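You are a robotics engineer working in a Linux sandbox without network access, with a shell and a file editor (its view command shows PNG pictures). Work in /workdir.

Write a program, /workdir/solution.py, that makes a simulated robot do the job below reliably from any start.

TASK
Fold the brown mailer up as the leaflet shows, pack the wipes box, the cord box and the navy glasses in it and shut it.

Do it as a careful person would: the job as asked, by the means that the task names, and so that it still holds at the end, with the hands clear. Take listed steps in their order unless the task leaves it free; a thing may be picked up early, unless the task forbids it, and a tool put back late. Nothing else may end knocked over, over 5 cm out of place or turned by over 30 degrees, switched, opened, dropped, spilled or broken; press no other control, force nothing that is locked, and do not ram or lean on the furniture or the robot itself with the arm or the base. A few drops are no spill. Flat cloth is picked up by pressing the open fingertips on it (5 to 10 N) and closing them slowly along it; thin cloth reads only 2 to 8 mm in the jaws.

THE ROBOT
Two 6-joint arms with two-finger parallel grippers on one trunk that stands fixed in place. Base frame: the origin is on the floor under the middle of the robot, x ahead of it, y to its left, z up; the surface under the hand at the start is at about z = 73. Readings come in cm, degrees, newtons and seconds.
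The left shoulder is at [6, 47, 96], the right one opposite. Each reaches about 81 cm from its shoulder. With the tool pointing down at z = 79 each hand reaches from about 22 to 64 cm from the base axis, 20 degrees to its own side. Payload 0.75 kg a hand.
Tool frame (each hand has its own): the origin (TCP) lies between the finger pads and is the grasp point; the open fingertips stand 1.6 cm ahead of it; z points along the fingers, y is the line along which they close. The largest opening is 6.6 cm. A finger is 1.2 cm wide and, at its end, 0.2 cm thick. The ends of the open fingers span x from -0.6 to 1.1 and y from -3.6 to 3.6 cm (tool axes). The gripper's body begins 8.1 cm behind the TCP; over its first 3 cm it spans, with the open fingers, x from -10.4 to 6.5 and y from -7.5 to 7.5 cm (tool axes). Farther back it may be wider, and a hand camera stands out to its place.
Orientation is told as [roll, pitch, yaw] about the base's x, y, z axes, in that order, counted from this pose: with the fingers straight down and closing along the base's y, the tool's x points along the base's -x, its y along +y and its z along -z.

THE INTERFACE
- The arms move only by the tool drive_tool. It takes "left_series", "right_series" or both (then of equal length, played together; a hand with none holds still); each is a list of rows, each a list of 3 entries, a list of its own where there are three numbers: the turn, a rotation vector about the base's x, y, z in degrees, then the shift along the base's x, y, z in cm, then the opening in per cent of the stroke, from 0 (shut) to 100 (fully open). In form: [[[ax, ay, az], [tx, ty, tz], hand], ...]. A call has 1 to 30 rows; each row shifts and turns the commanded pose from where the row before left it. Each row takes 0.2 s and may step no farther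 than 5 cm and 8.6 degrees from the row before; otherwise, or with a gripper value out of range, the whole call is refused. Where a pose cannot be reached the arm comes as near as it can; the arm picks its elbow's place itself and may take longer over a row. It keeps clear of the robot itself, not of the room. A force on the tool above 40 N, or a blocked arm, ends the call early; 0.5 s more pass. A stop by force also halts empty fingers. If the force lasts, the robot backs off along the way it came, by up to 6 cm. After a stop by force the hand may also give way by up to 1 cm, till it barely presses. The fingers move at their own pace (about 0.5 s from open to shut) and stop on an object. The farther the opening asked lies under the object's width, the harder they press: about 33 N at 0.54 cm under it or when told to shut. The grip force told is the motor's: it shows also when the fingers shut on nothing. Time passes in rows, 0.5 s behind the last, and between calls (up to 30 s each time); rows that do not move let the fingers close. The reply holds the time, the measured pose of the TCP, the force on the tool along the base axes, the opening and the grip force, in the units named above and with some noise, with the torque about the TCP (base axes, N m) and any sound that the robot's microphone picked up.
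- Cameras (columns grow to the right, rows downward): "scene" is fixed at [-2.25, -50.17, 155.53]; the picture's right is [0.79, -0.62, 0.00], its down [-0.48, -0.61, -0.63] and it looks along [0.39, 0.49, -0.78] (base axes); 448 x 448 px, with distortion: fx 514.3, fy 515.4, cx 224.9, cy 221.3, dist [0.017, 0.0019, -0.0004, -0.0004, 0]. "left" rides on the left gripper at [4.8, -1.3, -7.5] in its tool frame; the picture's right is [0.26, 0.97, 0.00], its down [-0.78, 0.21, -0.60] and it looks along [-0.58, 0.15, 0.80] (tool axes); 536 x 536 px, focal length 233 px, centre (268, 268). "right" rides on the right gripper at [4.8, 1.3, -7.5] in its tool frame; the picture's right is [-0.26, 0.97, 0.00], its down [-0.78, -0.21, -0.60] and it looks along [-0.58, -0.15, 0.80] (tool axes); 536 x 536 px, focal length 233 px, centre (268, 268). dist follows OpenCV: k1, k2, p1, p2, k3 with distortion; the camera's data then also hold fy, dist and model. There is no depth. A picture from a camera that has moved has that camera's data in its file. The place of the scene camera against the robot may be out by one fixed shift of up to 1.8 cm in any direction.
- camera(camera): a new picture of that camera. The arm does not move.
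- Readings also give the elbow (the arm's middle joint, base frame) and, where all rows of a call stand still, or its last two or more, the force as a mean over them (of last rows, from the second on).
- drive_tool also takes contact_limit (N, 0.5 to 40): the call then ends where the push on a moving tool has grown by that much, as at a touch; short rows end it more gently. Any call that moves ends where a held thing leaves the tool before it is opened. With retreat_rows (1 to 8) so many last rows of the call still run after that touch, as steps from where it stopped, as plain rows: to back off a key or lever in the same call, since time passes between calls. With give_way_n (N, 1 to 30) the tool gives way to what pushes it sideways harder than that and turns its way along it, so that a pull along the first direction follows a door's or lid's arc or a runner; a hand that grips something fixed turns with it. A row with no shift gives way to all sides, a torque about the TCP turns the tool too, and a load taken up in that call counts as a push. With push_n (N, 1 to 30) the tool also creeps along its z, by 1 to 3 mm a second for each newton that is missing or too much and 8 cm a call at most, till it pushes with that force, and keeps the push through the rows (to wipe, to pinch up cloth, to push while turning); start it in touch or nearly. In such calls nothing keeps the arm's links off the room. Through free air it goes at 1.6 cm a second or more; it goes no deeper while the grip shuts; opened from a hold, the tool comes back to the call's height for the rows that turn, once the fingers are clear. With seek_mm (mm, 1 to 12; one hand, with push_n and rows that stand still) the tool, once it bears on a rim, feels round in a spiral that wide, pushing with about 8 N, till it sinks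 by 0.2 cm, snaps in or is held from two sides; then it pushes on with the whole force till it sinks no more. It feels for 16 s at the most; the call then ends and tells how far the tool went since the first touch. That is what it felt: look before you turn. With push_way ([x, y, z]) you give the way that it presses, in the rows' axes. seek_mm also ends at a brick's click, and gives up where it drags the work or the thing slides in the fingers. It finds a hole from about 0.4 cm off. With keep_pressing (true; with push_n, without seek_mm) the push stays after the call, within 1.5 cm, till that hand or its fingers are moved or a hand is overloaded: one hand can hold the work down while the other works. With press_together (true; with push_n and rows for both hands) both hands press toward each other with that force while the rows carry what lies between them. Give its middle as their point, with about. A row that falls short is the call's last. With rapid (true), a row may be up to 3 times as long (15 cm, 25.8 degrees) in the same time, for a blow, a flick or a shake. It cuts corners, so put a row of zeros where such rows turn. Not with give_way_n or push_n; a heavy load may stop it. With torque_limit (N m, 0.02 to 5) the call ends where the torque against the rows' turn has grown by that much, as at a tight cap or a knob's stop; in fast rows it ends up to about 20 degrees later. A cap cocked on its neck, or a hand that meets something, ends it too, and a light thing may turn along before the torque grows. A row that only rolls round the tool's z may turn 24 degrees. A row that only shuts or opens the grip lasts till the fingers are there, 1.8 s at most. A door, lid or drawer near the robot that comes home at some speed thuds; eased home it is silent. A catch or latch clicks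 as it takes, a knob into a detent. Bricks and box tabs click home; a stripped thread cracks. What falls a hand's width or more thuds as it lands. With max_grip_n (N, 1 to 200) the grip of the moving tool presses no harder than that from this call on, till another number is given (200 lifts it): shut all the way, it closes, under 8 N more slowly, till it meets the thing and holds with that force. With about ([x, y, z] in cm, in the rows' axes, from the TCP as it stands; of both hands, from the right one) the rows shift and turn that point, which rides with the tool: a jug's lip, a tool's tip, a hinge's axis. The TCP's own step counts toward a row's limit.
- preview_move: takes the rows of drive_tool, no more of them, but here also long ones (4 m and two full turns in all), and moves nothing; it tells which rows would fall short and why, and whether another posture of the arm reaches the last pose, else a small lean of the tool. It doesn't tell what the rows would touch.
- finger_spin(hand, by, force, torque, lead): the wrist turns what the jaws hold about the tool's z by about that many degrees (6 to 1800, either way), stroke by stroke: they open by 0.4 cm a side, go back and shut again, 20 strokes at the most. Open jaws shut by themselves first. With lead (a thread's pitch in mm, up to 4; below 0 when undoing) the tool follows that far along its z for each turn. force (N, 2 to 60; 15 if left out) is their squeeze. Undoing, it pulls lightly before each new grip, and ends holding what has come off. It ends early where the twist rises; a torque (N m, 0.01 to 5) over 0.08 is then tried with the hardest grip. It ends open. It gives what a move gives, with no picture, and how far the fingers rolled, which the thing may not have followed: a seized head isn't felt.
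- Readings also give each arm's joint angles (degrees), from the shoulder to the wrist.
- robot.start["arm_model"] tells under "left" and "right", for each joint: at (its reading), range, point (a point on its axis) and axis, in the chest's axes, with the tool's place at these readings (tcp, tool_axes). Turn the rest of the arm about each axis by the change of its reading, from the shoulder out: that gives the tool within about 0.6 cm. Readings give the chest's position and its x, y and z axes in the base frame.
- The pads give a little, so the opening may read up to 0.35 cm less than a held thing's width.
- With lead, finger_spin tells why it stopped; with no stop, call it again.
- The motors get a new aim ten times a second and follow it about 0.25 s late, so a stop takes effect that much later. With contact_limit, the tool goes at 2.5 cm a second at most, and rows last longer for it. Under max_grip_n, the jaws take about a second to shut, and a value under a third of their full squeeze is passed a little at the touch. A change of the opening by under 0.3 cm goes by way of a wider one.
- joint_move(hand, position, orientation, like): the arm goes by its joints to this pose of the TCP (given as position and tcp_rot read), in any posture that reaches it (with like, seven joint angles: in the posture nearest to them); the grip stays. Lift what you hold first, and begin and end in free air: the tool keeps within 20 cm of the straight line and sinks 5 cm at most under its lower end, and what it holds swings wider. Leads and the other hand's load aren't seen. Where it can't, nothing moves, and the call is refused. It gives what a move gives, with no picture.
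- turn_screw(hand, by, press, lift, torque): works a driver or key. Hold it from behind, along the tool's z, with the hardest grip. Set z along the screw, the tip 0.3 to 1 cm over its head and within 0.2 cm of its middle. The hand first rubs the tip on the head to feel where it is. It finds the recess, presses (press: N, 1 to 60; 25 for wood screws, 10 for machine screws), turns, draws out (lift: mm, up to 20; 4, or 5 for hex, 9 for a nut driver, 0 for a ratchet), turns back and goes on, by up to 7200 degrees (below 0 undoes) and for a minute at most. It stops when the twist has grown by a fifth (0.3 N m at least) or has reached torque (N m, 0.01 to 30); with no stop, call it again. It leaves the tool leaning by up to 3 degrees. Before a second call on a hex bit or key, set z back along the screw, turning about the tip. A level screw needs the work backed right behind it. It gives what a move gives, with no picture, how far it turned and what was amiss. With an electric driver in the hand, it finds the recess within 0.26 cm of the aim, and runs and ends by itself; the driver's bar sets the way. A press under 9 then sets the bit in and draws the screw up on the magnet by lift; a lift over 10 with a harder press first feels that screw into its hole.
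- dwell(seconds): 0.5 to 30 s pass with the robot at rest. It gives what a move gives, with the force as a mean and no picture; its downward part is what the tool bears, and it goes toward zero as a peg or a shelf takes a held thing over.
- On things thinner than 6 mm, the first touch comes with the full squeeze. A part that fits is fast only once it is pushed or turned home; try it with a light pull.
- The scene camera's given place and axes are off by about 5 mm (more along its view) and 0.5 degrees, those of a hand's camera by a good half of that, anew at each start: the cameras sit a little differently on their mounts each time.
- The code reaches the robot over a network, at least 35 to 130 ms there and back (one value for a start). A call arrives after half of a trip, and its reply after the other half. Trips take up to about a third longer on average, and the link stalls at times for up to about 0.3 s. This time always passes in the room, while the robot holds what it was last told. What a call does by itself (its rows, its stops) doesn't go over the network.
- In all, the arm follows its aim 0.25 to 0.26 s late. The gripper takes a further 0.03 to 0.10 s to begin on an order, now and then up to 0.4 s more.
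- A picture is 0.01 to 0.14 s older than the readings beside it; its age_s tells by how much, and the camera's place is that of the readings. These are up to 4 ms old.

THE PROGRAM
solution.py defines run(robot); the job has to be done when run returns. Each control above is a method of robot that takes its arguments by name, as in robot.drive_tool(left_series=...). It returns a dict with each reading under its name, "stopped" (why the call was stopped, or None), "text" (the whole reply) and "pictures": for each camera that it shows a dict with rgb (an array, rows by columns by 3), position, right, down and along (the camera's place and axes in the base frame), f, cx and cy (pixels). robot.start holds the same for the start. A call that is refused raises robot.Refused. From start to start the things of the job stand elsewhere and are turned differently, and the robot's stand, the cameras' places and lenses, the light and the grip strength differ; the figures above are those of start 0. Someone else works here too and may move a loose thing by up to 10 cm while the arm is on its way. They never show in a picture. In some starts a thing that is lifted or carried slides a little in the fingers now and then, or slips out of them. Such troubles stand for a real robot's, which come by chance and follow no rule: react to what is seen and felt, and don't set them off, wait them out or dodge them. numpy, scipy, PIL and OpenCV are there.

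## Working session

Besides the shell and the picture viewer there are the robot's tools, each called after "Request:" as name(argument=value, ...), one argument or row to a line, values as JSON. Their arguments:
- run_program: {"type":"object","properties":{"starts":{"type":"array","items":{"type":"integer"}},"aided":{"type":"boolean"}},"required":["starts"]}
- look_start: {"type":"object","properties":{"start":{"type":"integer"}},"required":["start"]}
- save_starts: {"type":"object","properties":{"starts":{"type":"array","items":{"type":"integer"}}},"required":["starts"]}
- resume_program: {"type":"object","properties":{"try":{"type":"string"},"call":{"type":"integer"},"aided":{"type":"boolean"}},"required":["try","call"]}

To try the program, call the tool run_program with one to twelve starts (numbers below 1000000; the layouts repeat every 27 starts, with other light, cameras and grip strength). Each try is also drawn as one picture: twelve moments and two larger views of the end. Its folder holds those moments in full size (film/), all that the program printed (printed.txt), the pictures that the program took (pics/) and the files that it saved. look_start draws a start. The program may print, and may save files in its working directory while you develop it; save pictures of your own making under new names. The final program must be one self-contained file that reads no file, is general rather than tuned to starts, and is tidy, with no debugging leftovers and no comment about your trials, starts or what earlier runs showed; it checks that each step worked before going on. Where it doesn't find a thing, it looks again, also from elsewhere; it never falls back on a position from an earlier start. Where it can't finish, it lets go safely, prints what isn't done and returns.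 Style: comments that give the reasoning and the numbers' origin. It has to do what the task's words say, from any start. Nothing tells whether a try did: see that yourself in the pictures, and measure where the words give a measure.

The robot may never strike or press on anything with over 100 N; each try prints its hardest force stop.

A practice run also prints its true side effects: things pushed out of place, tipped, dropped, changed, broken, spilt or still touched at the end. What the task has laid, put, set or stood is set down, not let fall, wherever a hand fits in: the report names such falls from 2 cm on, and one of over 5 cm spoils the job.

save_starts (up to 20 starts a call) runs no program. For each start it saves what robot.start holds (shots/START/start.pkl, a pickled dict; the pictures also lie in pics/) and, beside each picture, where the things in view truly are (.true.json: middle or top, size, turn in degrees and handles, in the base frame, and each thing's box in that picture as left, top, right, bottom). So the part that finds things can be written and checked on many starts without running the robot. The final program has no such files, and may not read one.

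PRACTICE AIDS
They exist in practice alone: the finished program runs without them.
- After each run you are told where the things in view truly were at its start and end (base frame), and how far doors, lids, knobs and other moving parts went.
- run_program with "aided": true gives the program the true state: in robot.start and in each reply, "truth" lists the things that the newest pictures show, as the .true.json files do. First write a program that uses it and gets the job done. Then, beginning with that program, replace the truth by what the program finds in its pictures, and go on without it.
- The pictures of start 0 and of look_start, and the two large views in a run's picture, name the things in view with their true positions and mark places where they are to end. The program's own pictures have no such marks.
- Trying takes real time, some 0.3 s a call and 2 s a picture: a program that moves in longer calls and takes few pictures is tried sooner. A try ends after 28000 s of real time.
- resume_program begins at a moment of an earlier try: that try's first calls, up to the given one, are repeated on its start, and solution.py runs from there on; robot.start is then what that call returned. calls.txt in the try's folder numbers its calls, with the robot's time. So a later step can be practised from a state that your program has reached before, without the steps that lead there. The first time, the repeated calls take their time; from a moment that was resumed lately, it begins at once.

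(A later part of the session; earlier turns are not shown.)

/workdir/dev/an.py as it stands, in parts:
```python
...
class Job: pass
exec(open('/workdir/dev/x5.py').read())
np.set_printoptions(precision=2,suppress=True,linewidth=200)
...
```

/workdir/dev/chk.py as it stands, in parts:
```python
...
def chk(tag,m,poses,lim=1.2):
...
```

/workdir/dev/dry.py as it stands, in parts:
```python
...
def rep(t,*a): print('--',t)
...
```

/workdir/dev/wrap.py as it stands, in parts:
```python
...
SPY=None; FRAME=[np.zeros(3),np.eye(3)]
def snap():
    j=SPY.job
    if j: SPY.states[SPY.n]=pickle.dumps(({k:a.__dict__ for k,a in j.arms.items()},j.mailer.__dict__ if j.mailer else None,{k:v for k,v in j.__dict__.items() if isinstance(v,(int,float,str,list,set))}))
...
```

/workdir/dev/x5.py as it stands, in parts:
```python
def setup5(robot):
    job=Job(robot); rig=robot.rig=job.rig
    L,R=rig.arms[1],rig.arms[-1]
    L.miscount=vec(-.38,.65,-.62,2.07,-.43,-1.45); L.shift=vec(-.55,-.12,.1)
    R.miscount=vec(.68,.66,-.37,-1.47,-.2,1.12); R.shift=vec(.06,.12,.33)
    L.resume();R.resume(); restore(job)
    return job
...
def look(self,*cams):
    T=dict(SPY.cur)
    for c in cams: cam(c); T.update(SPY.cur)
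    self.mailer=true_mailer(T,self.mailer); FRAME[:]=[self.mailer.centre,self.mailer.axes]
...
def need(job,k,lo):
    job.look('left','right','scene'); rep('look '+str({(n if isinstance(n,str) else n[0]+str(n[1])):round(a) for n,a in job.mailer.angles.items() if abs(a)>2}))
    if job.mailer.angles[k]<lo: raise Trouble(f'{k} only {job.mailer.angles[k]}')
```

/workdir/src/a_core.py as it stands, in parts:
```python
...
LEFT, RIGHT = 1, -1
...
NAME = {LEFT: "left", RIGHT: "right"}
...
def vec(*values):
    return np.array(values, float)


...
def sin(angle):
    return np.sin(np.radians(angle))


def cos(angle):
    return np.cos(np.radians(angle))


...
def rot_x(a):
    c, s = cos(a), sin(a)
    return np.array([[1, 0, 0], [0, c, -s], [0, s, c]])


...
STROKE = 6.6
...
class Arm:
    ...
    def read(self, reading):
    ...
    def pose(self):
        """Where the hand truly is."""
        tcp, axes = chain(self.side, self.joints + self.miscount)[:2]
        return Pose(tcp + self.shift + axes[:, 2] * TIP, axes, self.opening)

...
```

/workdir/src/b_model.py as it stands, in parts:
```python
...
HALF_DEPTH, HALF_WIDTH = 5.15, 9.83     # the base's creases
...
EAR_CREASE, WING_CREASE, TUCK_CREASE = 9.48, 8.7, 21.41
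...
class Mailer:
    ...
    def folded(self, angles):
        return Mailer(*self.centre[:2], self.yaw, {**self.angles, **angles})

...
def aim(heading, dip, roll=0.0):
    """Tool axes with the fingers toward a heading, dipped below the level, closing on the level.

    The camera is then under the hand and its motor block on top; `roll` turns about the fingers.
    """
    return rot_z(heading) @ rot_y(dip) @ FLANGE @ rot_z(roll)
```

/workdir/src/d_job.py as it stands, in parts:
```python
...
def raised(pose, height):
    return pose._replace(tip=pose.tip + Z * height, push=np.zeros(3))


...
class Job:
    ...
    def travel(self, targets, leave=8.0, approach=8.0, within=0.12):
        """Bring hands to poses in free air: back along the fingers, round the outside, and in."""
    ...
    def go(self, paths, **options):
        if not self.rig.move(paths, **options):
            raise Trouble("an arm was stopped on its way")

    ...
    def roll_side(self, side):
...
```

```bash
cd /workdir && cat src/b_model.py && cat src/d_job.py
```

```text
# ---------------------------------------------------------------- the mailer
# Its own axes: u toward the lid, v to the left, z up, from the middle of the base on the table.
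# The outlines were measured on pictures of the flat blank.

TABLE = 73.0
CARD = 0.3
HALF_DEPTH, HALF_WIDTH = 5.15, 9.83     # the base's creases
WALL = 6.3                              # from a wall's foot crease to its top
EAR_CREASE, WING_CREASE, TUCK_CREASE = 9.48, 8.7, 21.41
SIDE_END = 22.95                        # the free edge of an inner wall

# A panel hangs on its parent by a crease that lies `at` from the middle in the direction `out`.
Panel = namedtuple("Panel", "parent out at outline")


def cut_blank():
    def box(u0, u1, v):
        return np.array([(u0, -v), (u1, -v), (u1, v), (u0, v)], float)

    panels = {
        "base": Panel(None, X, 0, box(-HALF_DEPTH, HALF_DEPTH, HALF_WIDTH)),
        "front": Panel("base", -X, HALF_DEPTH, box(-11.43, -HALF_DEPTH, EAR_CREASE)),
        "back": Panel("base", X, HALF_DEPTH, box(HALF_DEPTH, 11.45, EAR_CREASE)),
        "lid": Panel("back", X, 11.45, box(11.45, TUCK_CREASE, WING_CREASE)),
        "tuck": Panel("lid", X, TUCK_CREASE, np.array([
            (TUCK_CREASE, -8.1), (25.2, -8.1), (26.5, -7.55), (27.05, -6.2),
            (27.05, 6.2), (26.5, 7.55), (25.2, 8.1), (TUCK_CREASE, 8.1)])),
    }
    ear = np.array([(5.4, EAR_CREASE), (11.35, EAR_CREASE), (11.35, 11.3), (9.7, 14.1), (5.4, 14.1)])
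    for side in SIDES:
        for name, parent, at, outline in (
                ("back ear", "back", EAR_CREASE, ear),
                ("front ear", "front", EAR_CREASE, ear[::-1] * (-1, 1)),
                ("outer", "base", HALF_WIDTH, [(-5.28, HALF_WIDTH), (5.28, HALF_WIDTH), (5.28, 16.12), (-5.28, 16.12)]),
                ("top", ("outer", side), 16.12, [(-4.85, 16.12), (4.85, 16.12), (4.85, 16.82), (-4.85, 16.82)]),
                ("inner", ("top", side), 16.82, [(-4.85, 16.82), (4.85, 16.82), (4.7, SIDE_END), (-4.7, SIDE_END)]),
                ("wing", "lid", WING_CREASE, [(11.7, WING_CREASE), (20.95, WING_CREASE), (18.8, 13.95),
                                              (15.9, 13.95), (13.9, 12.7), (12.35, 10.9)])):
            panels[name, side] = Panel(parent, Y * side, at, (np.array(outline) * (1, side))[::side])
    return panels


PANELS = cut_blank()
CREASES = [name for name in PANELS if name != "base"]


class Mailer:
    """Where the mailer lies, and how far each crease is folded."""

    def __init__(self, x, y, yaw, angles=None):
        self.centre, self.yaw, self.axes = vec(x, y, TABLE), yaw, rot_z(yaw)
        self.angles = {**dict.fromkeys(CREASES, 0.0), **(angles or {})}

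    def folded(self, angles):
        return Mailer(*self.centre[:2], self.yaw, {**self.angles, **angles})

    def frames(self):
        """For each panel, the turn and shift that take it from the flat blank to its place."""
        frames = {"base": (self.axes, self.centre)}
        for name in CREASES:
            panel = PANELS[name]
            angle = self.angles[name]
            fold = rot_y(-angle * panel.out[0]) if panel.out[0] else rot_x(angle * panel.out[1])
            pivot = panel.out * panel.at + Z * CARD / 2
            axes, origin = frames[panel.parent]
            frames[name] = axes @ fold, origin + axes @ (pivot - fold @ pivot)
        return frames

    def point(self, panel, u, v, z=CARD / 2):
        """Where a point of the flat blank now is, in the mailer's own axes."""
        axes, origin = self.frames()[panel]
        return (axes @ vec(u, v, z) + origin - self.centre) @ self.axes

    def pose(self, side, point, axes, gap=0.0, push=(0, 0, 0), spot=(0, 0, 0)):
        """A hand's pose from the mailer's axes, given for the left hand and mirrored for the right.

        `spot` is the part of the hand that is to be at the point, from between the fingertips.
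        """
        mirror = np.diag([1.0, side, 1.0])
        frame = self.axes @ mirror
        return Pose(self.centre + frame @ (vec(*point) - axes @ vec(*spot)), frame @ axes @ mirror,
                    gap, frame @ vec(*push))


def aim(heading, dip, roll=0.0):
    """Tool axes with the fingers toward a heading, dipped below the level, closing on the level.

    The camera is then under the hand and its motor block on top; `roll` turns about the fingers.
    """
    return rot_z(heading) @ rot_y(dip) @ FLANGE @ rot_z(roll)


# ---------------------------------------------------------------- the job

CORNER = 0.55       # half the width of a fingertip


def backed(pose, distance):
    """The pose drawn back along the fingers, with no force."""
    return pose._replace(tip=pose.tip - pose.axes[:, 2] * distance, push=np.zeros(3))


def raised(pose, height):
    return pose._replace(tip=pose.tip + Z * height, push=np.zeros(3))


def lowest_spot(axes, gap):
    """The corner of the fingertips that meets a level surface first."""
    return vec(-CORNER * np.tanh(30 * axes[2, 0]), -gap / 2 * np.tanh(30 * axes[2, 1]), 0)


class Job:
    def __init__(self, robot):
        self.rig = Rig(robot)
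        self.arms = self.rig.arms
        self.mailer = None

    # ------------------------------------------------------------ getting about

    def rest_pose(self, side):
        return self.mailer.pose(side, (-2, 21, 15), aim(-85, 60, -120), STROKE)

    def travel(self, targets, leave=8.0, approach=8.0, within=0.12):
        """Bring hands to poses in free air: back along the fingers, round the outside, and in."""
        paths = {}
        for side, target in targets.items():
            here = self.arms[side].goal
            first, last = backed(here, leave), backed(target, approach)
            middle = self.arms[side].between(first, last, 0.5)
            if np.linalg.norm(turn_of(first.axes @ last.axes.T)) > 35:
                middle = middle._replace(tip=self.mailer.pose(side, (-2, 22, 13), last.axes).tip)
            paths[side] = [backed(here, 0), first, middle, last, target]
        if not self.rig.place(paths, within=within, pace=4.0):
            raise Trouble("an arm was stopped on its way")

    def go(self, paths, **options):
        if not self.rig.move(paths, **options):
            raise Trouble("an arm was stopped on its way")

    def hold_down(self, side, point, axes=aim(-90, 58, 180), gap=0.0, force=22.0):
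        """Press the blank on the table with both fingertips."""
        pose = self.mailer.pose(side, (*point, CARD), axes, gap, spot=lowest_spot(axes, gap))
        self.travel({side: raised(pose, 0.8)}, within=0.2)
        self.rig.move({side: [pose, pose._replace(push=-force * Z)]}, pace=0.5)

    # ------------------------------------------------------------ folding

    def drag(self, target):
        """Slide the blank under two pressed fingertips."""
        def pressing(mailer, side):
            return mailer.pose(side, (along, 12, CARD + 0.2), aim(-90, 68, 180))

        start = self.mailer
        along = 8.0 if start.angles["back"] < 5 else 1.0
        self.travel({side: raised(pressing(start, side), 1) for side in SIDES}, leave=0, within=0.3)
        paths = {}
        for side in SIDES:
            poses = [pressing(Mailer(*(start.centre + (target.centre - start.centre) * share)[:2],
                                     start.yaw + (target.yaw - start.yaw) * share), side)
                     for share in np.linspace(0, 1, 5)]
            way = poses[-1].tip - poses[-2].tip
            pull = 4.0 * way / (np.linalg.norm(way) + 0.05)
            paths[side] = [poses[0], poses[0]._replace(push=-10 * Z),
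                           *(pose._replace(push=pull - 10 * Z) for pose in poses[1:]),
                           poses[-1]._replace(push=-10 * Z), raised(poses[-1], 1)]
        self.rig.move(paths, pace=0.7, free=True)
        self.mailer = target.folded(start.angles)

    def prise(self, sides, crease, edge, inward, axes, spot, angle, force):
        """Lift an edge that lies flat on the table, by the friction of a fingertip pushed against it.

        The hand turns half as far as the panel, or the edge would roll off the fingertip.
        """
        def at(side, point, push=(0, 0, 0), lift=0.0):
            fold, half = (Mailer(0, 0, 0, {crease: lift * share}) for share in (1, 0.5))
            return self.mailer.pose(side, fold.point(crease, *point), half.frames()[crease][0] @ axes, 2 * abs(spot[1]),
                                    fold.frames()[crease][0] @ push, spot)

        start = vec(*edge, 0.1) - inward * 0.7
        self.travel({side: at(side, start + Z) for side in sides}, approach=4)
        self.go({side: [at(side, start), at(side, start, -7 * Z)] for side in sides}, pace=0.4)
        rep('touch', *sides)
        edges = {side: vec(*edge, 0.1 + (self.arms[side].pose().tip - at(side, start).tip)[2]) for side in sides}
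        self.go({side: [at(side, edges[side], -2 * Z), at(side, edges[side], force * inward - 2 * Z),
                        *(at(side, edges[side], force * inward + 2.5 * Z, lift) for lift in np.linspace(4, angle, 6))]
                 for side in sides}, pace=0.4)
        rep('up', *sides)
        self.go({side: [at(side, edges[side], lift=angle), at(side, edges[side] - 2 * inward, lift=angle)]
                 for side in sides}, pace=1.0, free=True)
        rep('off')

    def peg(self, side, back, front=0.0, depth=2.0):
        """The shut fingers behind the side edge of the tuck flap, with the back wall at an angle.

        With `front`, the blank is also tipped up about the front wall's crease.
        """
        pivot = vec(-HALF_DEPTH, 0, CARD / 2)
        bent = self.mailer.folded({"back": back})
        point = pivot + rot_y(-front) @ (bent.point("lid", 23.4, 8.1, -1.2) - pivot)
        slope = back + front
        axes = aim(np.interp(slope, (10, 60), (-74, -85)), np.interp(slope, (0, 15, 100, 130), (42, 27, 27, 35)))
        pose = bent.pose(side, point, axes, spot=(0, 0, -2.0))
        pose = raised(pose, max(0.0, TABLE + 0.55 - pose.tip[2]))
        return pose._replace(tip=pose.tip + unit(pose.axes[:, 2] * (1, 1, 0)) * (depth - 2.0))

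    def lift_lid(self, side=LEFT):
        self.hold_down(-side, (10, -1))
        self.look()
        self.prise([side], "lid", (20.4, 9.9), rot_z(22) @ -X, rot_z(22) @ rot_y(5) @ aim(-90, 55),
                   (CORNER, STROKE / 2, 0), 44, 11)

    def raise_back(self, side=LEFT):
        self.hold_down(-side, (-1.5, 3))
        self.look()
        angle = self.mailer.angles["back"]
        self.travel({side: self.peg(side, angle - 2, depth=-0.5)}, leave=3, approach=3)
        self.go({side: [self.peg(side, a, depth=2.4) for a in (angle - 2, angle + 6, angle + 15)]}, pace=0.7)
        rep('peg15', side)
        self.go({side: [self.peg(side, a, depth=2.4) for a in (30, 45, 60, 75)]}, pace=1.5)
        rep('peg', side)
        self.go({side: [self.peg(side, a) for a in (60, 45, 24)] + [self.peg(side, 24, depth=-2)]}, pace=2.0, free=True)
        rep('peg off')

    def tip_blank(self, side=LEFT):
        self.hold_down(-side, (-7.0, 0.5))
        self.look()
        angle = self.mailer.angles["back"]
        self.travel({side: self.peg(side, angle - 5, depth=-2)}, leave=3, approach=3)
        way = [(angle - 5, 0), (50, 5), (65, 12), (65, 25), (65, 40)]
        self.go({side: [self.peg(side, *angles) for angles in way]}, pace=1.5)
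        rep('tipped', *SIDES)
        self.go({side: [self.peg(side, *angles) for angles in ((50, 30), (angle - 8, 12), (angle - 8, 12, -3))]},
                pace=2.0, free=True)
        rep('off')

    def raise_front(self, side=LEFT):
        self.hold_down(-side, (2.5, 1.5))
        self.look()
        mailer, angle = self.mailer, self.mailer.angles["front"]

        def hook(angle, force=0.0, clear=0.0):
            radius, depth = (WALL, np.interp(angle, (25, 90), (min(1.2, start - 0.3), 1.2))) if angle < 105 else (5, 0)
            edge = mailer.folded({"front": angle}).point("front", -HALF_DEPTH - radius, 5.5, 0)
            return mailer.pose(side, edge - clear * X, rot_y(-4 - 0.15 * angle) @ aim(-90, 75, 180), STROKE,
                               force * unit((1, 0, np.interp(angle, (20, 90, 135), (0.4, 0, -1.5)))),
                               (-CORNER, STROKE / 2 + 0.1, -depth))

        start = WALL * sin(angle)
        self.travel({side: hook(angle, clear=0.8)}, approach=4)
        self.go({side: [hook(angle, 5), hook(35, 7), hook(50, 6)]}, pace=0.5)
        self.go({side: [hook(65, 5), hook(80, 4), hook(95, 4), hook(115, 4), hook(135, 4)]}, pace=0.8, rest=2)
        rep('135', side)
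        self.go({side: [hook(110), hook(85), hook(62, clear=0.8)]}, pace=1.5, free=True)
        rep('off')
        self.go({side: [hook(80, 2), hook(95, 4), hook(115, 4), hook(135, 4), hook(137, 20)]}, pace=0.8, rest=8)
        rep('135 hard', side)
        self.go({side: [hook(135), hook(110), hook(85), hook(62, clear=0.8), raised(hook(62, clear=0.8), 3)]}, pace=1.5, free=True)
        rep('off')

    def crease_back(self, side=LEFT):
        self.hold_down(-side, (0, 17.5), aim(-90, 45), STROKE)
        self.look()
        mailer, angle = self.mailer, self.mailer.angles["back"]

        def press(angle, along, force=0.0):
            bent = mailer.folded({"back": angle})
            return bent.pose(side, bent.point("lid", along, 3, -0.4), aim(-88, 48), push=force * vec(-0.3, 0, -1))

        self.travel({side: self.peg(side, angle - 5, depth=-2)}, leave=3, approach=3)
        self.go({side: [self.peg(side, a) for a in (angle - 5, 55, 70, 85, 100, 115, 130, 146)]}, pace=1.5)
        rep('146', *SIDES)
        self.go({side: [*(self.peg(side, a) for a in (130, 115, 100, 80, 62)), self.peg(side, 62, depth=-4)]},
                pace=2.5, free=True)
        rep('off')

    def fold_ear(self, side, end):
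        name = ("back ear" if end > 0 else "front ear", LEFT)
        mailer = self.mailer

        def sweep(angle, radius, force=0.0):
            axes = aim(np.interp(angle, (0, 90), (-92, -75)), 40, -90) if end > 0 else aim(-90, 50, -100)
            bent = mailer.folded({name: angle})
            point = bent.point(name, end * (HALF_DEPTH + 2.2), EAR_CREASE + radius, -0.4)
            inside = bent.point(name, end * (HALF_DEPTH + 2.2), EAR_CREASE + radius, 0.6)
            return mailer.pose(side, point, axes, push=force * (inside - point))

        start = sweep(mailer.angles[name[0], side] - 5, 3.6)
        self.travel({side: start._replace(tip=start.tip + mailer.axes @ vec(2.6 * end, 0, 0))})
        self.go({side: [sweep(a, 3.4, 2.5) for a in (15, 40, 65, 90)]}, pace=0.7)
        rep('90', side)
        self.go({side: [sweep(115, 3.2, 2.5), sweep(140, 3.0, 2.5)]}, pace=0.7)
        rep('140', side)
        self.go({side: [sweep(160, 3.0, 2.5)]}, pace=0.7)
        rep('160', side)
        self.go({side: [sweep(130, 3.0), sweep(95, 3.0), sweep(55, 3.2)]}, pace=1.0, free=True)
        rep('off')

    def fold_ears(self, side):
        self.travel({side: self.rest_pose(side)}, approach=0, within=2)
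        self.hold_down(-side, (-1.5, 6))
        for end in (1, -1):
            self.look('scene', NAME[side])
            self.fold_ear(side, end)

    def stand_walls(self, side):
        mailer = self.mailer

        def press(angle, force=0.0):
            point = mailer.folded({"front": angle}).point("front", -HALF_DEPTH - 5.0, 7.0, -0.9)
            return mailer.pose(side, point, aim(-90, 70, -95), push=force * X)

        self.travel({side: press(mailer.angles["front"] - 20)}, approach=5)
        self.go({side: [press(75, 1), press(92, 3)]}, pace=1.0, rest=1)
        rep('92', side)
        self.go({side: [press(75), press(55)]}, pace=1.0, free=True)
        angle = mailer.angles["back"]
        self.travel({side: self.peg(side, angle - 5, depth=-2)}, approach=7)
        self.go({side: [self.peg(side, a) for a in (angle - 5, 75, 88, 100)]}, pace=1.5)
        rep('100', side)
        self.go({side: [self.peg(side, 80), self.peg(side, 58), self.peg(side, 58, depth=-4)]}, pace=2.0, free=True)
        rep('off')

    def roll_side(self, side):
        mailer = self.mailer
        outer, top, inner = (("outer", LEFT), ("top", LEFT), ("inner", LEFT))
        radius = 4.0

        def push(foot, bend, gap, force=3.0):
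            bent = mailer.folded({outer: foot, top: bend / 2, inner: bend / 2})
            slope = foot + bend
            axes = rot_x(-np.interp(slope, (115, 230), (12, 7))) @ aim(0, 84, 180)
            if slope < 100:
                point, spot = bent.point(inner, 0, SIDE_END, 0), (0, gap / 2 + 1.1, -1.9)
            else:
                point, spot = bent.point(inner, 0, 16.82 + radius, -0.1), (0, gap / 2 + 0.1, -0.1)
            way = foot + max(0.0, 30 - foot) * (bend < 85) + max(0.0, bend - 110)
            return mailer.pose(side, point, axes, gap, force * vec(0, -cos(way), -sin(way)), spot)

        start = sum(mailer.angles[part, side] for part in ("outer", "top", "inner"))
        first = push(0, max(start, 22), 0, 0)
        self.travel({side: first._replace(tip=first.tip + mailer.axes @ vec(0, side, 0))})
        self.go({side: [push(0, 30, 0, 4), push(0, 50, 0, 5), push(0, 70, 0, 4), push(0, 90, 0)]}, pace=0.7)
        rep('0/90', side)
        self.go({side: [push(15, 90, 1), push(30, 90, 3), push(45, 90, 5)]}, pace=1.0)
        rep('45/90', side)
        self.go({side: [push(60, 90, 6.2), push(75, 90, 6.2), push(88, 90, 6.2)]}, pace=1.0)
        self.look('scene', NAME[side])
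        rep('90/90', side)
        self.go({side: [push(88, 110, 5.6), push(88, 130, 4.3)]}, pace=0.5)
        rep('90/130', side)
        self.go({side: [push(88, 150, 3.0, 1), push(88, 165, 2.0, 0)]}, pace=0.5)
        rep('90/165', side)
        end = mailer.pose(side, (0, EAR_CREASE, 2.4), rot_x(-4) @ aim(0, 84, 180), 1.0)
        self.go({side: [end]}, pace=0.5, rest=3)
        rep('gap 1', side)
        self.go({side: [end._replace(gap=0.3)]}, rest=3)
        rep('shut', side)
        self.go({side: [end._replace(gap=3)]}, rest=3)
        rep('open', side)
        self.go({side: [raised(end._replace(gap=3), 6)]}, free=True)
        rep('off')
```

```bash
cd /workdir && cat dev/wrap.py dev/x5.py dev/e15.py mk p; cat dev/chk.py dev/dry.py
```

```text
# ================= dev only =================
import pickle, base64, zlib, traceback
np.set_printoptions(precision=2,suppress=True,linewidth=200)
class Spy:
    def __init__(s,robot,n0=0):
        s.r=robot; s.start=robot.start; s.Refused=robot.Refused; s.n=n0; s.log=[dict(robot.start,kind='start',n=n0)]; s.seen={}; s.note(robot.start); s.rig=None; s.job=None; s.states={}
    def note(s,r):
        s.cur={}
        for q in r.get('truth') or []: s.seen[q['name']]=q; s.cur[q['name']]=q
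    def __getattr__(s,name):
        f=getattr(s.r,name)
        def g(**kw):
            r=f(**kw); s.n+=1; d=dict(r,kind=name,n=s.n); s.note(r)
            if s.rig: d['goal']={k:tuple(a.goal) for k,a in s.rig.arms.items()}
            s.log.append(d)
            if name!='camera':
                ex=[l[:170] for l in r['text'].split('\n') if not l.startswith(('left_','right_','chest','time_s')) and 'joints allow' not in l and 'stops so far' not in l]
                if ex: print('  #',s.n,ex)
            return r
        return g
    def save(s): pickle.dump(s.log,open('log.pkl','wb')); pickle.dump(s.states,open('states.pkl','wb'))
    def tr(s):
        o=''
        q=s.cur.get('brown mailer')
        if q: o+=f" | M{q['centre']} {q['yaw']+90:.0f} t{q['tilt']}"
        for n,q in sorted(s.cur.items()):
            if 'now' in q and 'mailer' in n and abs(q['now'])>0.9: o+=f" {''.join(w[0] for w in n.split()[2:])}={q['now']:.0f}"
        return o
SPY=None; FRAME=[np.zeros(3),np.eye(3)]
def snap():
    j=SPY.job
    if j: SPY.states[SPY.n]=pickle.dumps(({k:a.__dict__ for k,a in j.arms.items()},j.mailer.__dict__ if j.mailer else None,{k:v for k,v in j.__dict__.items() if isinstance(v,(int,float,str,list,set))}))
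def restore(j):
    SPY.job=j
    if 'STATE' not in globals(): return False
    A,M,O=pickle.loads(zlib.decompress(base64.b64decode(STATE)))
    for k in A: j.arms[k].__dict__.update(A[k]); j.arms[k].goal=Pose(*j.arms[k].goal)
    if M: j.mailer=Mailer(0,0,0); j.mailer.__dict__.update(M); FRAME[:]=[j.mailer.centre,j.mailer.axes]
    j.__dict__.update(O); return True
Pose.__reduce__=lambda s:(tuple,(list(s),))
def rep(tag,*sides):
    snap()
    o=f'{SPY.n} {tag}:'; c,M=FRAME
    for k in sides:
        a=SPY.rig.arms[k]; p=a.pose()
        o+=f" {a.name[0]} p{(p.tip-c)@M} e{(p.tip-a.goal.tip)@M} F{(a.force@M).round()} g{a.opening}"
    print(' '.join((o+SPY.tr()).split()))
def run(robot):
    global SPY
    SPY=Spy(robot,globals().get('N0',0))
    try: main(SPY)
    except Trouble as e: rep('ABORT '+str(e),1,-1)
    finally: SPY.save()
def setup5(robot):
    job=Job(robot); rig=robot.rig=job.rig
    L,R=rig.arms[1],rig.arms[-1]
    L.miscount=vec(-.38,.65,-.62,2.07,-.43,-1.45); L.shift=vec(-.55,-.12,.1)
    R.miscount=vec(.68,.66,-.37,-1.47,-.2,1.12); R.shift=vec(.06,.12,.33)
    L.resume();R.resume(); restore(job)
    return job
def cam(*n):
    for c in n: SPY.camera(camera=c)
TN={'front':'front wall','back':'back wall','lid':'lid','tuck':'tuck flap'}
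for s_ in SIDES: TN.update({(k,s_):NAME[s_]+' '+v for k,v in{'back ear':'back ear','front ear':'front ear','outer':'outer wall','top':'wall top','inner':'inner wall','wing':'lid wing'}.items()})
def true_mailer(T,old=None):
    ang=dict(old.angles) if old else {}
    ang.update({k:T['brown mailer '+v]['now'] for k,v in TN.items() if 'brown mailer '+v in T})
    if 'brown mailer' not in T: return old.folded(ang)
    q=T['brown mailer']; yaw=wrap(q['yaw']+90); c=vec(*q['centre'][:2]); ys=[yaw]; cs=[c]
    for k in('front','back',('outer',1),('outer',-1)):
        t=T.get('brown mailer '+TN[k])
        if t:
            o=PANELS[k].out*PANELS[k].at; d=vec(*t['pivot'][:2])-c; cs.append(c+d-(rot_z(yaw)@o)[:2])
            if k[0]=='outer': ys.append(yaw+wrap(atan2(d[1],d[0])-atan2(o[1],o[0])-yaw))
    return Mailer(*np.mean(cs,0),np.mean(ys),ang)
def look(self,*cams):
    T=dict(SPY.cur)
    for c in cams: cam(c); T.update(SPY.cur)
    self.mailer=true_mailer(T,self.mailer); FRAME[:]=[self.mailer.centre,self.mailer.axes]
Job.look=look
def need(job,k,lo):
    job.look('left','right','scene'); rep('look '+str({(n if isinstance(n,str) else n[0]+str(n[1])):round(a) for n,a in job.mailer.angles.items() if abs(a)>2}))
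    if job.mailer.angles[k]<lo: raise Trouble(f'{k} only {job.mailer.angles[k]}')
def main(robot):
    job=setup5(robot); job.look(); job.mailer.angles.update(back=67,front=66)
    for side in(-1,):
        job.hold_down(-side,(-0.3,3.2),rot_x(-22)@aim(0,82,180)); job.look()
        job.prise([side],('inner',1),(-2.3,22.95),-Y,rot_x(-7)@aim(0,84,180),(-CORNER,-2,0),72,9)
        need(job,('inner',side),10)
        job.roll_side(side)
        need(job,('inner',side),10)
#!/bin/bash
# mk eNN [RUN_START CALL]
cat src/[a-y]_*.py dev/wrap.py dev/x5.py dev/$1.py > solution.py
if [ -n "$2" ]; then python3 - "$2" "$3" >> solution.py <<'P'
import sys,pickle,glob,base64,zlib
r=(sys.argv[1]+'_*').split('_'); n=int(sys.argv[2])
S=pickle.load(open(glob.glob('runs/%03d_start%s/states.pkl'%(int(r[0]),r[1]))[0],'rb'))
print(f'N0={n}\nSTATE={base64.b64encode(zlib.compress(S[n]))!r}' if n in S else f'N0={n}')
if n not in S: print('NO STATE',sorted(S),file=sys.stderr)
P
fi
python3 -c "compile(open('solution.py').read(),'s','exec')"
#!/bin/bash
cat $(ls -d runs/* | sort | tail -${2:-1} | sed 's/$/\/printed.txt/') | head -${1:-200} | cut -c1-${3:-210}
import sys,glob,itertools
exec(''.join(open(f).read() for f in sorted(glob.glob('/workdir/src/[ab]_*.py'))))
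from scipy.spatial import ConvexHull, cKDTree
np.set_printoptions(precision=1,suppress=True,linewidth=200)
def bx(x,y,z): return np.array(list(itertools.product(x,y,z)),float)
def parts(side,gap):
    o=gap/2; P={}
    for s in(1,-1):
        P['fin%+d'%s]=np.vstack([bx((-.55,.55),(s*o,s*(o+.2)),(1.6,)),bx((-1.7,1.6),(s*(o+.3),s*(o+2.1)),(-2.4,)),bx((-2.6,2.7),(s*(o+.6),s*(o+2.85)),(-5,)),bx((-2.8,2.7),(s*(o+.7),s*(o+2.85)),(-7.7,))])
    P['rail']=bx((-3,3),(-7.5,7.5),(-7.9,-12))
    P['block']=bx((-10.8,-5.5),(-2.1,2.1),(-9,-14.5)); P['stalk']=bx((-6,-3),(-1.5,1.5),(-11,-14))
    y=-1.3*side; P['cam']=bx((3,6.6),(y-.9,y+.9),(-7.1,-9.5)); P['wrist']=bx((-3.2,3),(-3,3),(-12,-22))
    return P
_c={}
def hull(V):
    Hh=ConvexHull(V); pts=[]
    for s in Hh.simplices:
        a,b,c=V[s]; n=int(max(np.linalg.norm(a-b),np.linalg.norm(a-c),np.linalg.norm(b-c))/.5)+1
        pts+=[a+(b-a)*i/n+(c-a)*j/n for i in range(n+1) for j in range(n+1-i)]
    pts=np.array(pts); _,i=np.unique(np.round(pts/.3),axis=0,return_index=True)
    return np.vstack([V,pts[i]])
def cloud(side,pose):
    k=(side,round(pose.gap*2)/2)
    if k not in _c:
        P=parts(*k); c=[hull(v) for v in P.values()]
        _c[k]=np.vstack(c)-Z*TIP,np.concatenate([[n]*len(x) for n,x in zip(P,c)])
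    pts,lab=_c[k]; lab=np.where(pts[:,2]>-1.5,'tip',lab); pts=pts@pose.axes.T+pose.tip
    q=solve_joints(side,pose.tip-pose.axes[:,2]*TIP,pose.axes)
    t,_,o,a=chain(side,q); e,w=o[2],o[3]; n1=a[1]; n2=np.cross(a[3],n1)
    fa=np.array([e+(w-e)*t+3.2*(n1*np.cos(k)+n2*np.sin(k)) for t in np.linspace(0,1.05,22) for k in np.arange(0,6.28,.52)])
    return np.vstack([pts,fa]),np.r_[lab,['fore']*len(fa)],q
def pdist(pts,m):
    out={}
    for n,(A_,o) in m.frames().items():
        l=(pts-o)@A_; O=PANELS[n].outline; E=np.roll(O,-1,0)-O; N=np.c_[E[:,1],-E[:,0]]/np.linalg.norm(E,axis=1)[:,None]
        d=((l[:,None,:2]-O)*N).sum(2).max(1); z=abs(l[:,2]-.15)-.15
        out[n]=np.where(z<.2,np.where(d<0,np.where(z<0,d,z),np.hypot(d,np.maximum(z,0))),np.hypot(np.maximum(d,0),z))
    return out
def chk(tag,m,poses,lim=1.2):
    C={s:cloud(s,p) for s,p in poses.items()}; o=f'{tag}:'
    for s,(pts,lab,q) in C.items():
        o+=f' [{NAME[s][0]} q{q.round().astype(int)}'+('!!' if ((q<JOINT_LOW+2)|(q>JOINT_HIGH-2)).any() or q[4]<14 else '')
        D=pdist(pts,m); D['table']=pts[:,2]-73
        d=np.c_[pts[:,0]-17.6,np.maximum(pts[:,2]-83.3,77.3-pts[:,2])]; D['slab']=np.linalg.norm(np.maximum(d,0),axis=1)+np.minimum(d.max(1),0)
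        for n,d in D.items():
            for l in set(lab[d<lim])-{'tip'}: o+=f" {l}/{n if isinstance(n,str) else n[0]}={d[lab==l].min():.1f}" if not(l.startswith('fin') and d[lab==l].min()>.1) else ''
        o+=']'
    if len(C)==2:
        d,i=cKDTree(C[1][0]).query(C[-1][0]); j=d.argmin(); o+=f' hands {d[j]:.1f} {C[1][1][i[j]]}/{C[-1][1][j]}'
    print(' '.join(o.split()))
def clear(m,s,pose,skip=()):
    pts,lab,q=cloud(s,pose); k=~np.isin(lab,['tip','fin+1','fin-1']); pts=pts[k][::3]
    D=pdist(pts,m); d=np.c_[pts[:,0]-17.6,np.maximum(pts[:,2]-83.3,77.3-pts[:,2])]
    return min(min(v.min() for n,v in D.items() if n not in skip),(pts[:,2]-73).min(),(np.linalg.norm(np.maximum(d,0),axis=1)+np.minimum(d.max(1),0)).min()),q
def search(ways,hds,dips,rolls,side=1,top=8,skip=(),other=None):
    res=[]; tree=cKDTree(cloud(-side,other)[0]) if other else None
    for o in itertools.product(hds,dips,rolls):
        worst=9; qs=[]
        for m,f in ways:
            p=f(aim(*o)); c,q=clear(m,side,p,skip); qs.append(q.round().astype(int))
            if tree: c=min(c,tree.query(cloud(side,p)[0][::5])[0].min())
            worst=min(worst,c,(q[4]-10)/5,((q-JOINT_LOW).min())/4,((JOINT_HIGH-q).min())/4)
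            if worst<-.5: break
        if np.ptp(np.array(qs)[:,5])>150: worst=-1
        res.append((round(worst,1),o,qs[0],qs[-1]))
    for r in sorted(res,key=lambda r:-r[0])[:top]: print(*r)
# dry run of an experiment with a perfect robot; prints clearances.  python3 dev/dry.py "code"
exec(open('/workdir/dev/chk.py').read())
exec(open('/workdir/src/d_job.py').read())
class FakeRig:
    def __init__(s):
        s.arms={}
        for k in SIDES:
            a=s.arms[k]=Arm.__new__(Arm); a.side=k; a.name=NAME[k]; a.miscount=np.zeros(6); a.shift=np.zeros(3); a.force=np.zeros(3); a.opening=0
            a.pose=lambda a=a:a.goal
        s.heard=''
    def move(s,paths,**k):
        paths={k:[p] if isinstance(p,Pose) else p for k,p in paths.items()}
        for i in range(max(map(len,paths.values()))):
            for k,p in paths.items(): s.arms[k].goal=p[min(i,len(p)-1)]
            k=next(iter(paths)); chk(str((s.arms[k].goal.tip-job.mailer.centre).round(1)),job.mailer,{k:a.goal for k,a in s.arms.items()})
        return True
    place=move
def rep(t,*a): print('--',t)
job=Job.__new__(Job); job.rig=FakeRig(); job.arms=job.rig.arms; job.look=lambda *a,**k:None
EARS=lambda a:{(k,s):a for k in('back ear','front ear') for s in SIDES}
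SIDEW=lambda a:{(k,s):a for k in('outer','top','inner') for s in SIDES}
def start(m):
    job.mailer=m
    for k in SIDES: job.arms[k].goal=job.rest_pose(k)
exec(sys.argv[1])
```

```bash
cd /workdir && ./p 60; ls runs/023_start5 runs/023_start5/pics | head -60; cat dev/mont.py; cat dev/u.py
```

```text
132 touch: r p[ -1.77 -21.54 0.42] e[-0.02 0.13 0.02] F[ 0. -0. 8.] g3.95 | M[34.7, 0.1, 73.1] -5 t0 bw=67 fw=67 lbe=60 lfe=63 rfe=88
133 up: r p[ -1.86 -16.58 4.65] e[-0.1 0.39 -0.4 ] F[-0. -3. 2.] g4.03 | M[34.7, 0.1, 73.1] -5 t0 bw=67 fw=67 lbe=60 lfe=63 rbe=76 rfe=88 riw=69 rwt=10
134 off: | M[34.7, 0.1, 73.1] -5 t0 bw=67 fw=67 lbe=60 lfe=63 rbe=76 rfe=88 riw=32
137 look {'front': 67, 'back': 67, 'lid': 17, 'back ear1': 60, 'front ear1': 63, 'wing1': -7, 'back ear-1': 76, 'front ear-1': 88, 'inner-1': 32}: | M[34.7, 0.1, 73.1] -5 t0 bw=67 fw=67 lbe=60 lfe=63 rbe=76 rfe
141 0/90: r p[ 0.18 -17.14 4.85] e[-0.02 0.3 0.15] F[-2. -2. 1.] g0.0 | M[34.7, 0.1, 73.1] -5 t0 bw=67 fw=67 lbe=60 lfe=63 rbe=76 rfe=88 riw=78 row=4 rwt=11
142 45/90: r p[ -0.01 -14.07 7.61] e[-0.02 0.09 -0.09] F[ 0. -2. 0.] g5.03 | M[34.7, 0.1, 73.1] -5 t0 bw=67 fw=67 lbe=60 lfe=63 rbe=76 rfe=88 riw=81 row=6 rwt=6
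145 90/90: r p[ 0.01 -9.06 6.25] e[-0.02 -0.34 -0.47] F[-1. -3. 0.] g6.25 | M[34.7, 0.1, 73.1] -5 t0 bw=67 fw=67 lbe=60 lfe=63 rbe=76 rfe=88 riw=118 row=10 rwt=10
146 90/130: r p[-0.04 -8.63 3.67] e[-0.07 -0.29 -0.43] F[-1. -2. 1.] g4.25 | M[34.7, 0.1, 73.1] -5 t0 bw=67 fw=67 lbe=60 lfe=63 rbe=76 rfe=88 riw=65 row=5
147 90/165: r p[ 0.01 -9.07 2.49] e[-0.02 -0.04 -0.08] F[0. 0. 0.] g1.95 | M[34.7, 0.1, 73.1] -5 t0 bw=67 fw=67 lbe=60 lfe=63 rbe=76 rfe=88 riw=65 row=5
148 gap 1: r p[ 0.07 -9.46 2.42] e[0.05 0.02 0.02] F[-1. -2. 0.] g0.93 | M[34.7, 0.1, 73.1] -5 t0 bw=67 fw=67 lbe=60 lfe=63 rbe=76 rfe=88 riw=65 row=5
149 shut: r p[ 0.05 -9.42 2.41] e[0.03 0.06 0.01] F[-1. -2. 1.] g0.25 | M[34.7, 0.1, 73.1] -5 t0 bw=67 fw=67 lbe=60 lfe=63 rbe=76 rfe=88 riw=65 row=5
150 open: r p[-0. -9.39 2.4 ] e[-0.02 0.08 0. ] F[-1. -2. 0.] g3.05 | M[34.7, 0.1, 73.1] -5 t0 bw=67 fw=67 lbe=60 lfe=63 rbe=76 rfe=88 riw=65 row=5
151 off: | M[34.7, 0.1, 73.1] -5 t0 bw=67 fw=67 lbe=60 lfe=63 rbe=76 rfe=88 riw=65 row=5
154 look {'front': 67, 'back': 67, 'lid': 17, 'back ear1': 60, 'front ear1': 63, 'wing1': -7, 'back ear-1': 76, 'front ear-1': 88, 'outer-1': 5, 'inner-1': 65}: | M[34.7, 0.1, 73.1] -5 t0 bw=67 fw=67 lbe=60 lfe
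runs/023_start5:
calls.txt
film
film.png
log.pkl
pics
printed.txt
solution.py
states.pkl

runs/023_start5/pics:
159_scene.json
159_scene.png
171_left.json
171_left.png
172_right.json
172_right.png
173_scene.json
173_scene.png
180_scene.json
180_scene.png
181_right.json
181_right.png
188_left.json
188_left.png
189_right.json
189_right.png
190_scene.json
190_scene.png
#!/usr/bin/env python3
# mont.py RUN [a:b | list] [cols] [size]  -> out/m.png ; hand pictures are turned upright
import sys,glob,os
import numpy as np, cv2
run=sys.argv[1]
d=sorted(glob.glob('runs/%03d_start%s'%(int(run.split('_')[0]),(run+'_*').split('_')[1])))[0] if run!='l' else sorted(glob.glob('runs/*'),key=lambda p:int(p.split('/')[1].split('_')[0]))[-1]
fs=sorted(glob.glob(d+'/pics/*.png'),key=lambda p:(int(os.path.basename(p).split('_')[0]),p))
sel=sys.argv[2] if len(sys.argv)>2 else ':'
if '@' in sel:
    sel,c=sel.split('@'); fs=[f for f in fs if os.path.basename(f).split('_')[1][0] in c]
num=lambda f:int(os.path.basename(f).split('_')[0])
if sel=='film': fs=sorted(glob.glob(d+'/film/*.png'))
elif ':' in sel: fs=eval(f'fs[{sel}]')
elif '-' in sel:
    a,b=map(int,sel.split('-')); fs=[f for f in fs if a<=num(f)<=b]
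else: fs=[f for f in fs if num(f) in list(map(int,sel.split(',')))]
cols=int(sys.argv[3]) if len(sys.argv)>3 else 3
S=int(sys.argv[4]) if len(sys.argv)>4 else 448
ims=[]
for f in fs:
    im=cv2.imread(f)
    if 'scene' not in f and 'film' not in f: im=im[::-1,::-1]
    im=cv2.resize(im,(S,S),interpolation=cv2.INTER_AREA if S<im.shape[0] else cv2.INTER_CUBIC)
    im=(255*(im/255.)**0.75).astype(np.uint8)
    cv2.putText(im,os.path.basename(f)[:-4],(3,14),0,0.5,(0,255,255),1)
    ims.append(im)
while len(ims)%cols: ims.append(ims[0]*0)
cv2.imwrite('out/m.png',np.vstack([np.hstack(ims[i:i+cols]) for i in range(0,len(ims),cols)]))
print(d,len(fs))
import sys,glob,pickle,os
sys.path.insert(0,'/workdir/dev')
from lib1 import *
def rundir(run): return sorted(glob.glob('/workdir/runs/%03d_start%s'%(int(str(run).split('_')[0]),(str(run)+'_*').split('_')[1])))[0]
def load(run): return pickle.load(open(rundir(run)+'/log.pkl','rb'))
def proj(pic,P):
    Rc=np.array([pic['right'],pic['down'],pic['along']]); q=(np.asarray(P,float)-pic['position'])@Rc.T
    z=np.maximum(q[...,2],1e-3); x=q[...,0]/z;y=q[...,1]/z
    if 'dist' in pic:
        k1,k2,p1,p2,k3=pic['dist']; r=x*x+y*y; f=1+k1*r+k2*r*r+k3*r**3
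        x,y=x*f+2*p1*x*y+p2*(r+2*x*x),y*f+p1*(r+2*y*y)+2*p2*x*y
    return np.stack([x*pic['f']+pic['cx'],y*pic.get('fy',pic['f'])+pic['cy']],-1)
def rectify(pic,c,M,z=0.3,s=14,ur=(-15,31),vr=(-27,27)):
    u=np.arange(ur[1],ur[0],-1/s);v=np.arange(vr[1],vr[0],-1/s)
    U,V=np.meshgrid(u,v,indexing='ij'); P=np.stack([U,V,U*0+z],-1)@M.T+c
    uv=proj(pic,P).astype(np.float32)-0.5
    return cv2.remap(pic['rgb'],uv[...,0],uv[...,1],cv2.INTER_CUBIC)
def grid(ims,cols):
    ims=list(ims)
    while len(ims)%cols: ims.append(ims[0]*0)
    return np.vstack([np.hstack(ims[i:i+cols]) for i in range(0,len(ims),cols)])
def save(im,n='a'): Image.fromarray(np.ascontiguousarray(im)).save(f'/workdir/out/{n}.png')
```

```bash
cd /workdir && python3 dev/mont.py 23_5 film 4 400
```

```text
runs/023_start5 12
```

View /workdir/runs/023_start5/film.png

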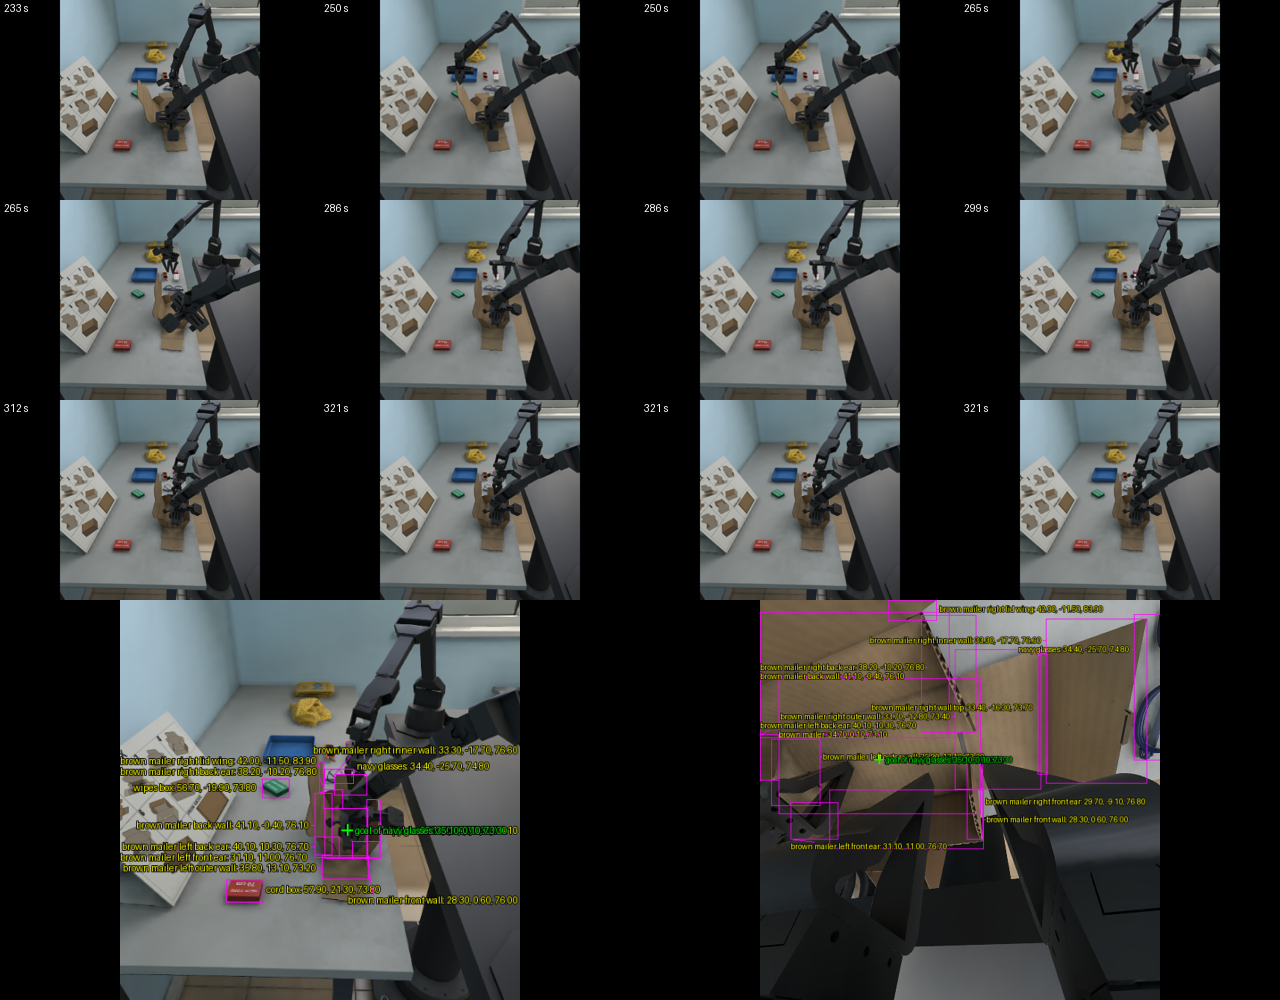

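View /workdir/start0/pics/000_scene.png

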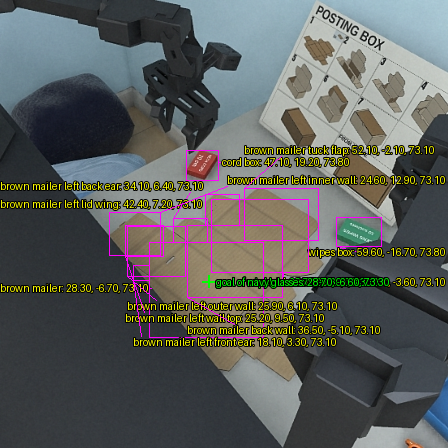

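```bash
cd /workdir && python3 - <<'E'
import re
s=open('src/d_job.py').read()
i=s.index("    def roll_side")
s=s[:i]+'''    def roll_side(self, side):
        mailer = self.mailer
        outer = ("outer", LEFT)

        def at(point, lean, gap=STROKE, push=(0, 0, 0)):
            axes = rot_x(-lean) @ aim(0, np.interp(lean, (0, 35), (72, 90)))
            return mailer.pose(side, point, axes, gap, push, (0, gap / 2, 0))

        def under(foot, radius, lift, lean, gap=STROKE, force=2.5):
            point = mailer.folded({outer: foot}).point(outer, -0.5, HALF_WIDTH + radius, lift)
            return at(point, lean, gap, force * vec(0, -sin(foot + 20), cos(foot + 20)))

        self.travel({side: under(0, 14.0, 1.6, 35, force=0)}, approach=4)
        self.go({side: [under(0, 11.0, 1.0, 40, force=0), under(0, 8.2, 0.9, 42, force=1)]}, pace=1.0)
        rep('in', side)
        self.go({side: [under(15, 8.0, 0.7, 42), under(30, 7.6, 0.4, 42), under(45, 7.0, 0, 42)]}, pace=0.7)
        rep('45', side)
        self.go({side: [under(60, 6.0, 0, 45), under(75, 5.5, 0, 48), under(88, 5.3, 0, 48)]}, pace=0.7)
        self.look('scene', NAME[side], NAME[-side])
        rep('88', side)
        self.go({side: [under(88, 5.0, 0, 35, 6.2), under(88, 4.6, 0, 22, 5.5)]}, pace=0.5, turn_pace=4)
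        rep('level', side)
        self.go({side: [under(88, 3.4, 0, 12, 4.6), under(88, 2.6, 0, 8, 3.6)]}, pace=0.4, turn_pace=4)
        self.look(NAME[side], NAME[-side])
        rep('135', side)
        self.go({side: [under(89, 2.2, 0, 4, 2.2, 1)]}, pace=0.3, rest=2)
        rep('gap 2.2', side)
        end = mailer.pose(side, (-0.5, EAR_CREASE, 2.2), aim(0, 72), 1.0)
        self.go({side: [end]}, pace=0.3, rest=3)
        rep('gap 1', side)
        self.go({side: [end._replace(gap=0.3)]}, rest=3)
        self.look(NAME[side], NAME[-side])
        rep('shut', side)
        self.go({side: [end._replace(gap=0.3, push=-15 * Z)]}, rest=3)
        rep('down', side)
        self.go({side: [end._replace(gap=0.3), end._replace(gap=3)]}, rest=3)
        rep('open', side)
        self.go({side: [raised(end._replace(gap=3), 6)]}, free=True)
        rep('off')
'''
open('src/d_job.py','w').write(s)
E
python3 dev/dry.py "start(Mailer(34.7,0,-5,{'back':67,'front':67,'lid':17,'inner':0,**EARS(80)})); job.hold_down(1,(-0.3,3.2),rot_x(-22)@aim(0,82,180)); job.roll_side(-1)" | tail -26 | cut -c1-230
python3 - <<'E'
exec(open('/workdir/dev/chk.py').read())
print(rot_x(-40)@aim(0,90))
E
```

```text
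[ -1.7 -13.7 6.4]: [l q[-53 40 96 -22 23 149] rail/front ear=0.9] [r q[ 36 23 128 91 30 -42]] hands 11.5 rail/tip
[ -1.6 -12.3 7.2]: [l q[-53 40 96 -22 23 149] rail/front ear=0.9] [r q[ 38 22 126 89 29 -37]] hands 9.9 rail/tip
-- 45
[ -1.4 -10.5 7.6]: [l q[-53 40 96 -22 23 149] rail/front ear=0.9] [r q[ 39 23 124 94 30 -41]] hands 8.2 rail/tip
[-1.3 -9.1 7.9]: [l q[-53 40 96 -22 23 149] rail/front ear=0.9] [r q[ 40 25 123 100 32 -45]] hands 6.8 rail/tip
[-1.2 -7.9 7.9]: [l q[-53 40 96 -22 23 149] rail/front ear=0.9] [r q[ 42 26 121 99 31 -43]] hands 5.6 rail/tip
-- 88
[-1.2 -7.5 6.9]: [l q[-53 40 96 -22 23 149] rail/front ear=0.9] [r q[ 46 26 114 62 24 -3]] hands 5.2 rail/fin+1
[-1.2 -7.5 5.8]: [l q[-53 40 96 -22 23 149] rail/front ear=0.9] [r q[ 52 27 108 15 23 46]] hands 4.3 rail/fin+1
-- level
[-1.2 -7.8 4. ]: [l q[-53 40 96 -22 23 149] rail/front ear=0.9] [r q[ 57 31 104 -10 30 71] block/lid=0.9 block/tuck=0.8] hands 2.9 rail/rail
[-1.2 -8.2 3. ]: [l q[-53 40 96 -22 23 149] rail/front ear=0.9] [r q[ 59 33 102 -17 33 78] block/lid=1.1 block/tuck=1.1 fin-1/front ear=-0.1 block/wing=1.1] hands 2.1 rail/rail
-- 135
[-1.3 -8.8 2.4]: [l q[-53 40 96 -22 23 149] rail/front ear=0.9] [r q[ 60 34 101 -22 36 82] fin-1/front ear=-0.5] hands 1.7 rail/rail
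-- gap 2.2
[-1.3 -9.4 2.2]: [l q[-53 40 96 -22 23 149] rail/front ear=0.9] [r q[ 61 36 100 -26 40 86] fin-1/front ear=-0.8] hands 1.6 rail/rail
-- gap 1
[-1.3 -9.4 2.2]: [l q[-53 40 96 -22 23 149] rail/front ear=0.9] [r q[ 61 36 100 -26 40 86] fin-1/front ear=-0.9] hands 1.6 rail/rail
-- shut
[-1.3 -9.4 2.2]: [l q[-53 40 96 -22 23 149] rail/front ear=0.9] [r q[ 61 36 100 -26 40 86] fin-1/front ear=-0.9] hands 1.6 rail/rail
-- down
[-1.3 -9.4 2.2]: [l q[-53 40 96 -22 23 149] rail/front ear=0.9] [r q[ 61 36 100 -26 40 86] fin-1/front ear=-0.9] hands 1.6 rail/rail
[-1.3 -9.4 2.2]: [l q[-53 40 96 -22 23 149] rail/front ear=0.9] [r q[ 61 36 100 -26 40 86]] hands 1.6 rail/rail
-- open
[-1.3 -9.4 8.2]: [l q[-53 40 96 -22 23 149] rail/front ear=0.9] [r q[ 61 28 99 -22 48 81]] hands 3.5 rail/rail
-- off
[[-1.   0.   0. ]
 [-0.   0.8 -0.6]
 [-0.  -0.6 -0.8]]
```

```bash
cd /workdir && cat > dev/e16.py <<'E'
def main(robot):
    job=setup5(robot); job.look()
    job.roll_side(-1)
    need(job,('inner',-1),10)
E
python3 - <<'E'
s=open('/workdir/dev/x5.py').read()
s=s.replace("""rep('look '+str({(n if isinstance(n,str) else n[0]+str(n[1])):round(a) for n,a in job.mailer.angles.items() if abs(a)>2}))""","""snap(); print(SPY.n,'look',show(job.mailer))""")
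s+='''def show(m): return f'M{m.centre[:2]} {m.yaw:.1f} '+' '.join(f"{n if isinstance(n,str) else ''.join(w[0] for w in n[0].split())+NAME[n[1]][0].upper()}={a:.0f}" for n,a in m.angles.items() if abs(a)>2)
'''
open('/workdir/dev/x5.py','w').write(s)
E
./mk e16 23 137
```

```text
(no output)
```

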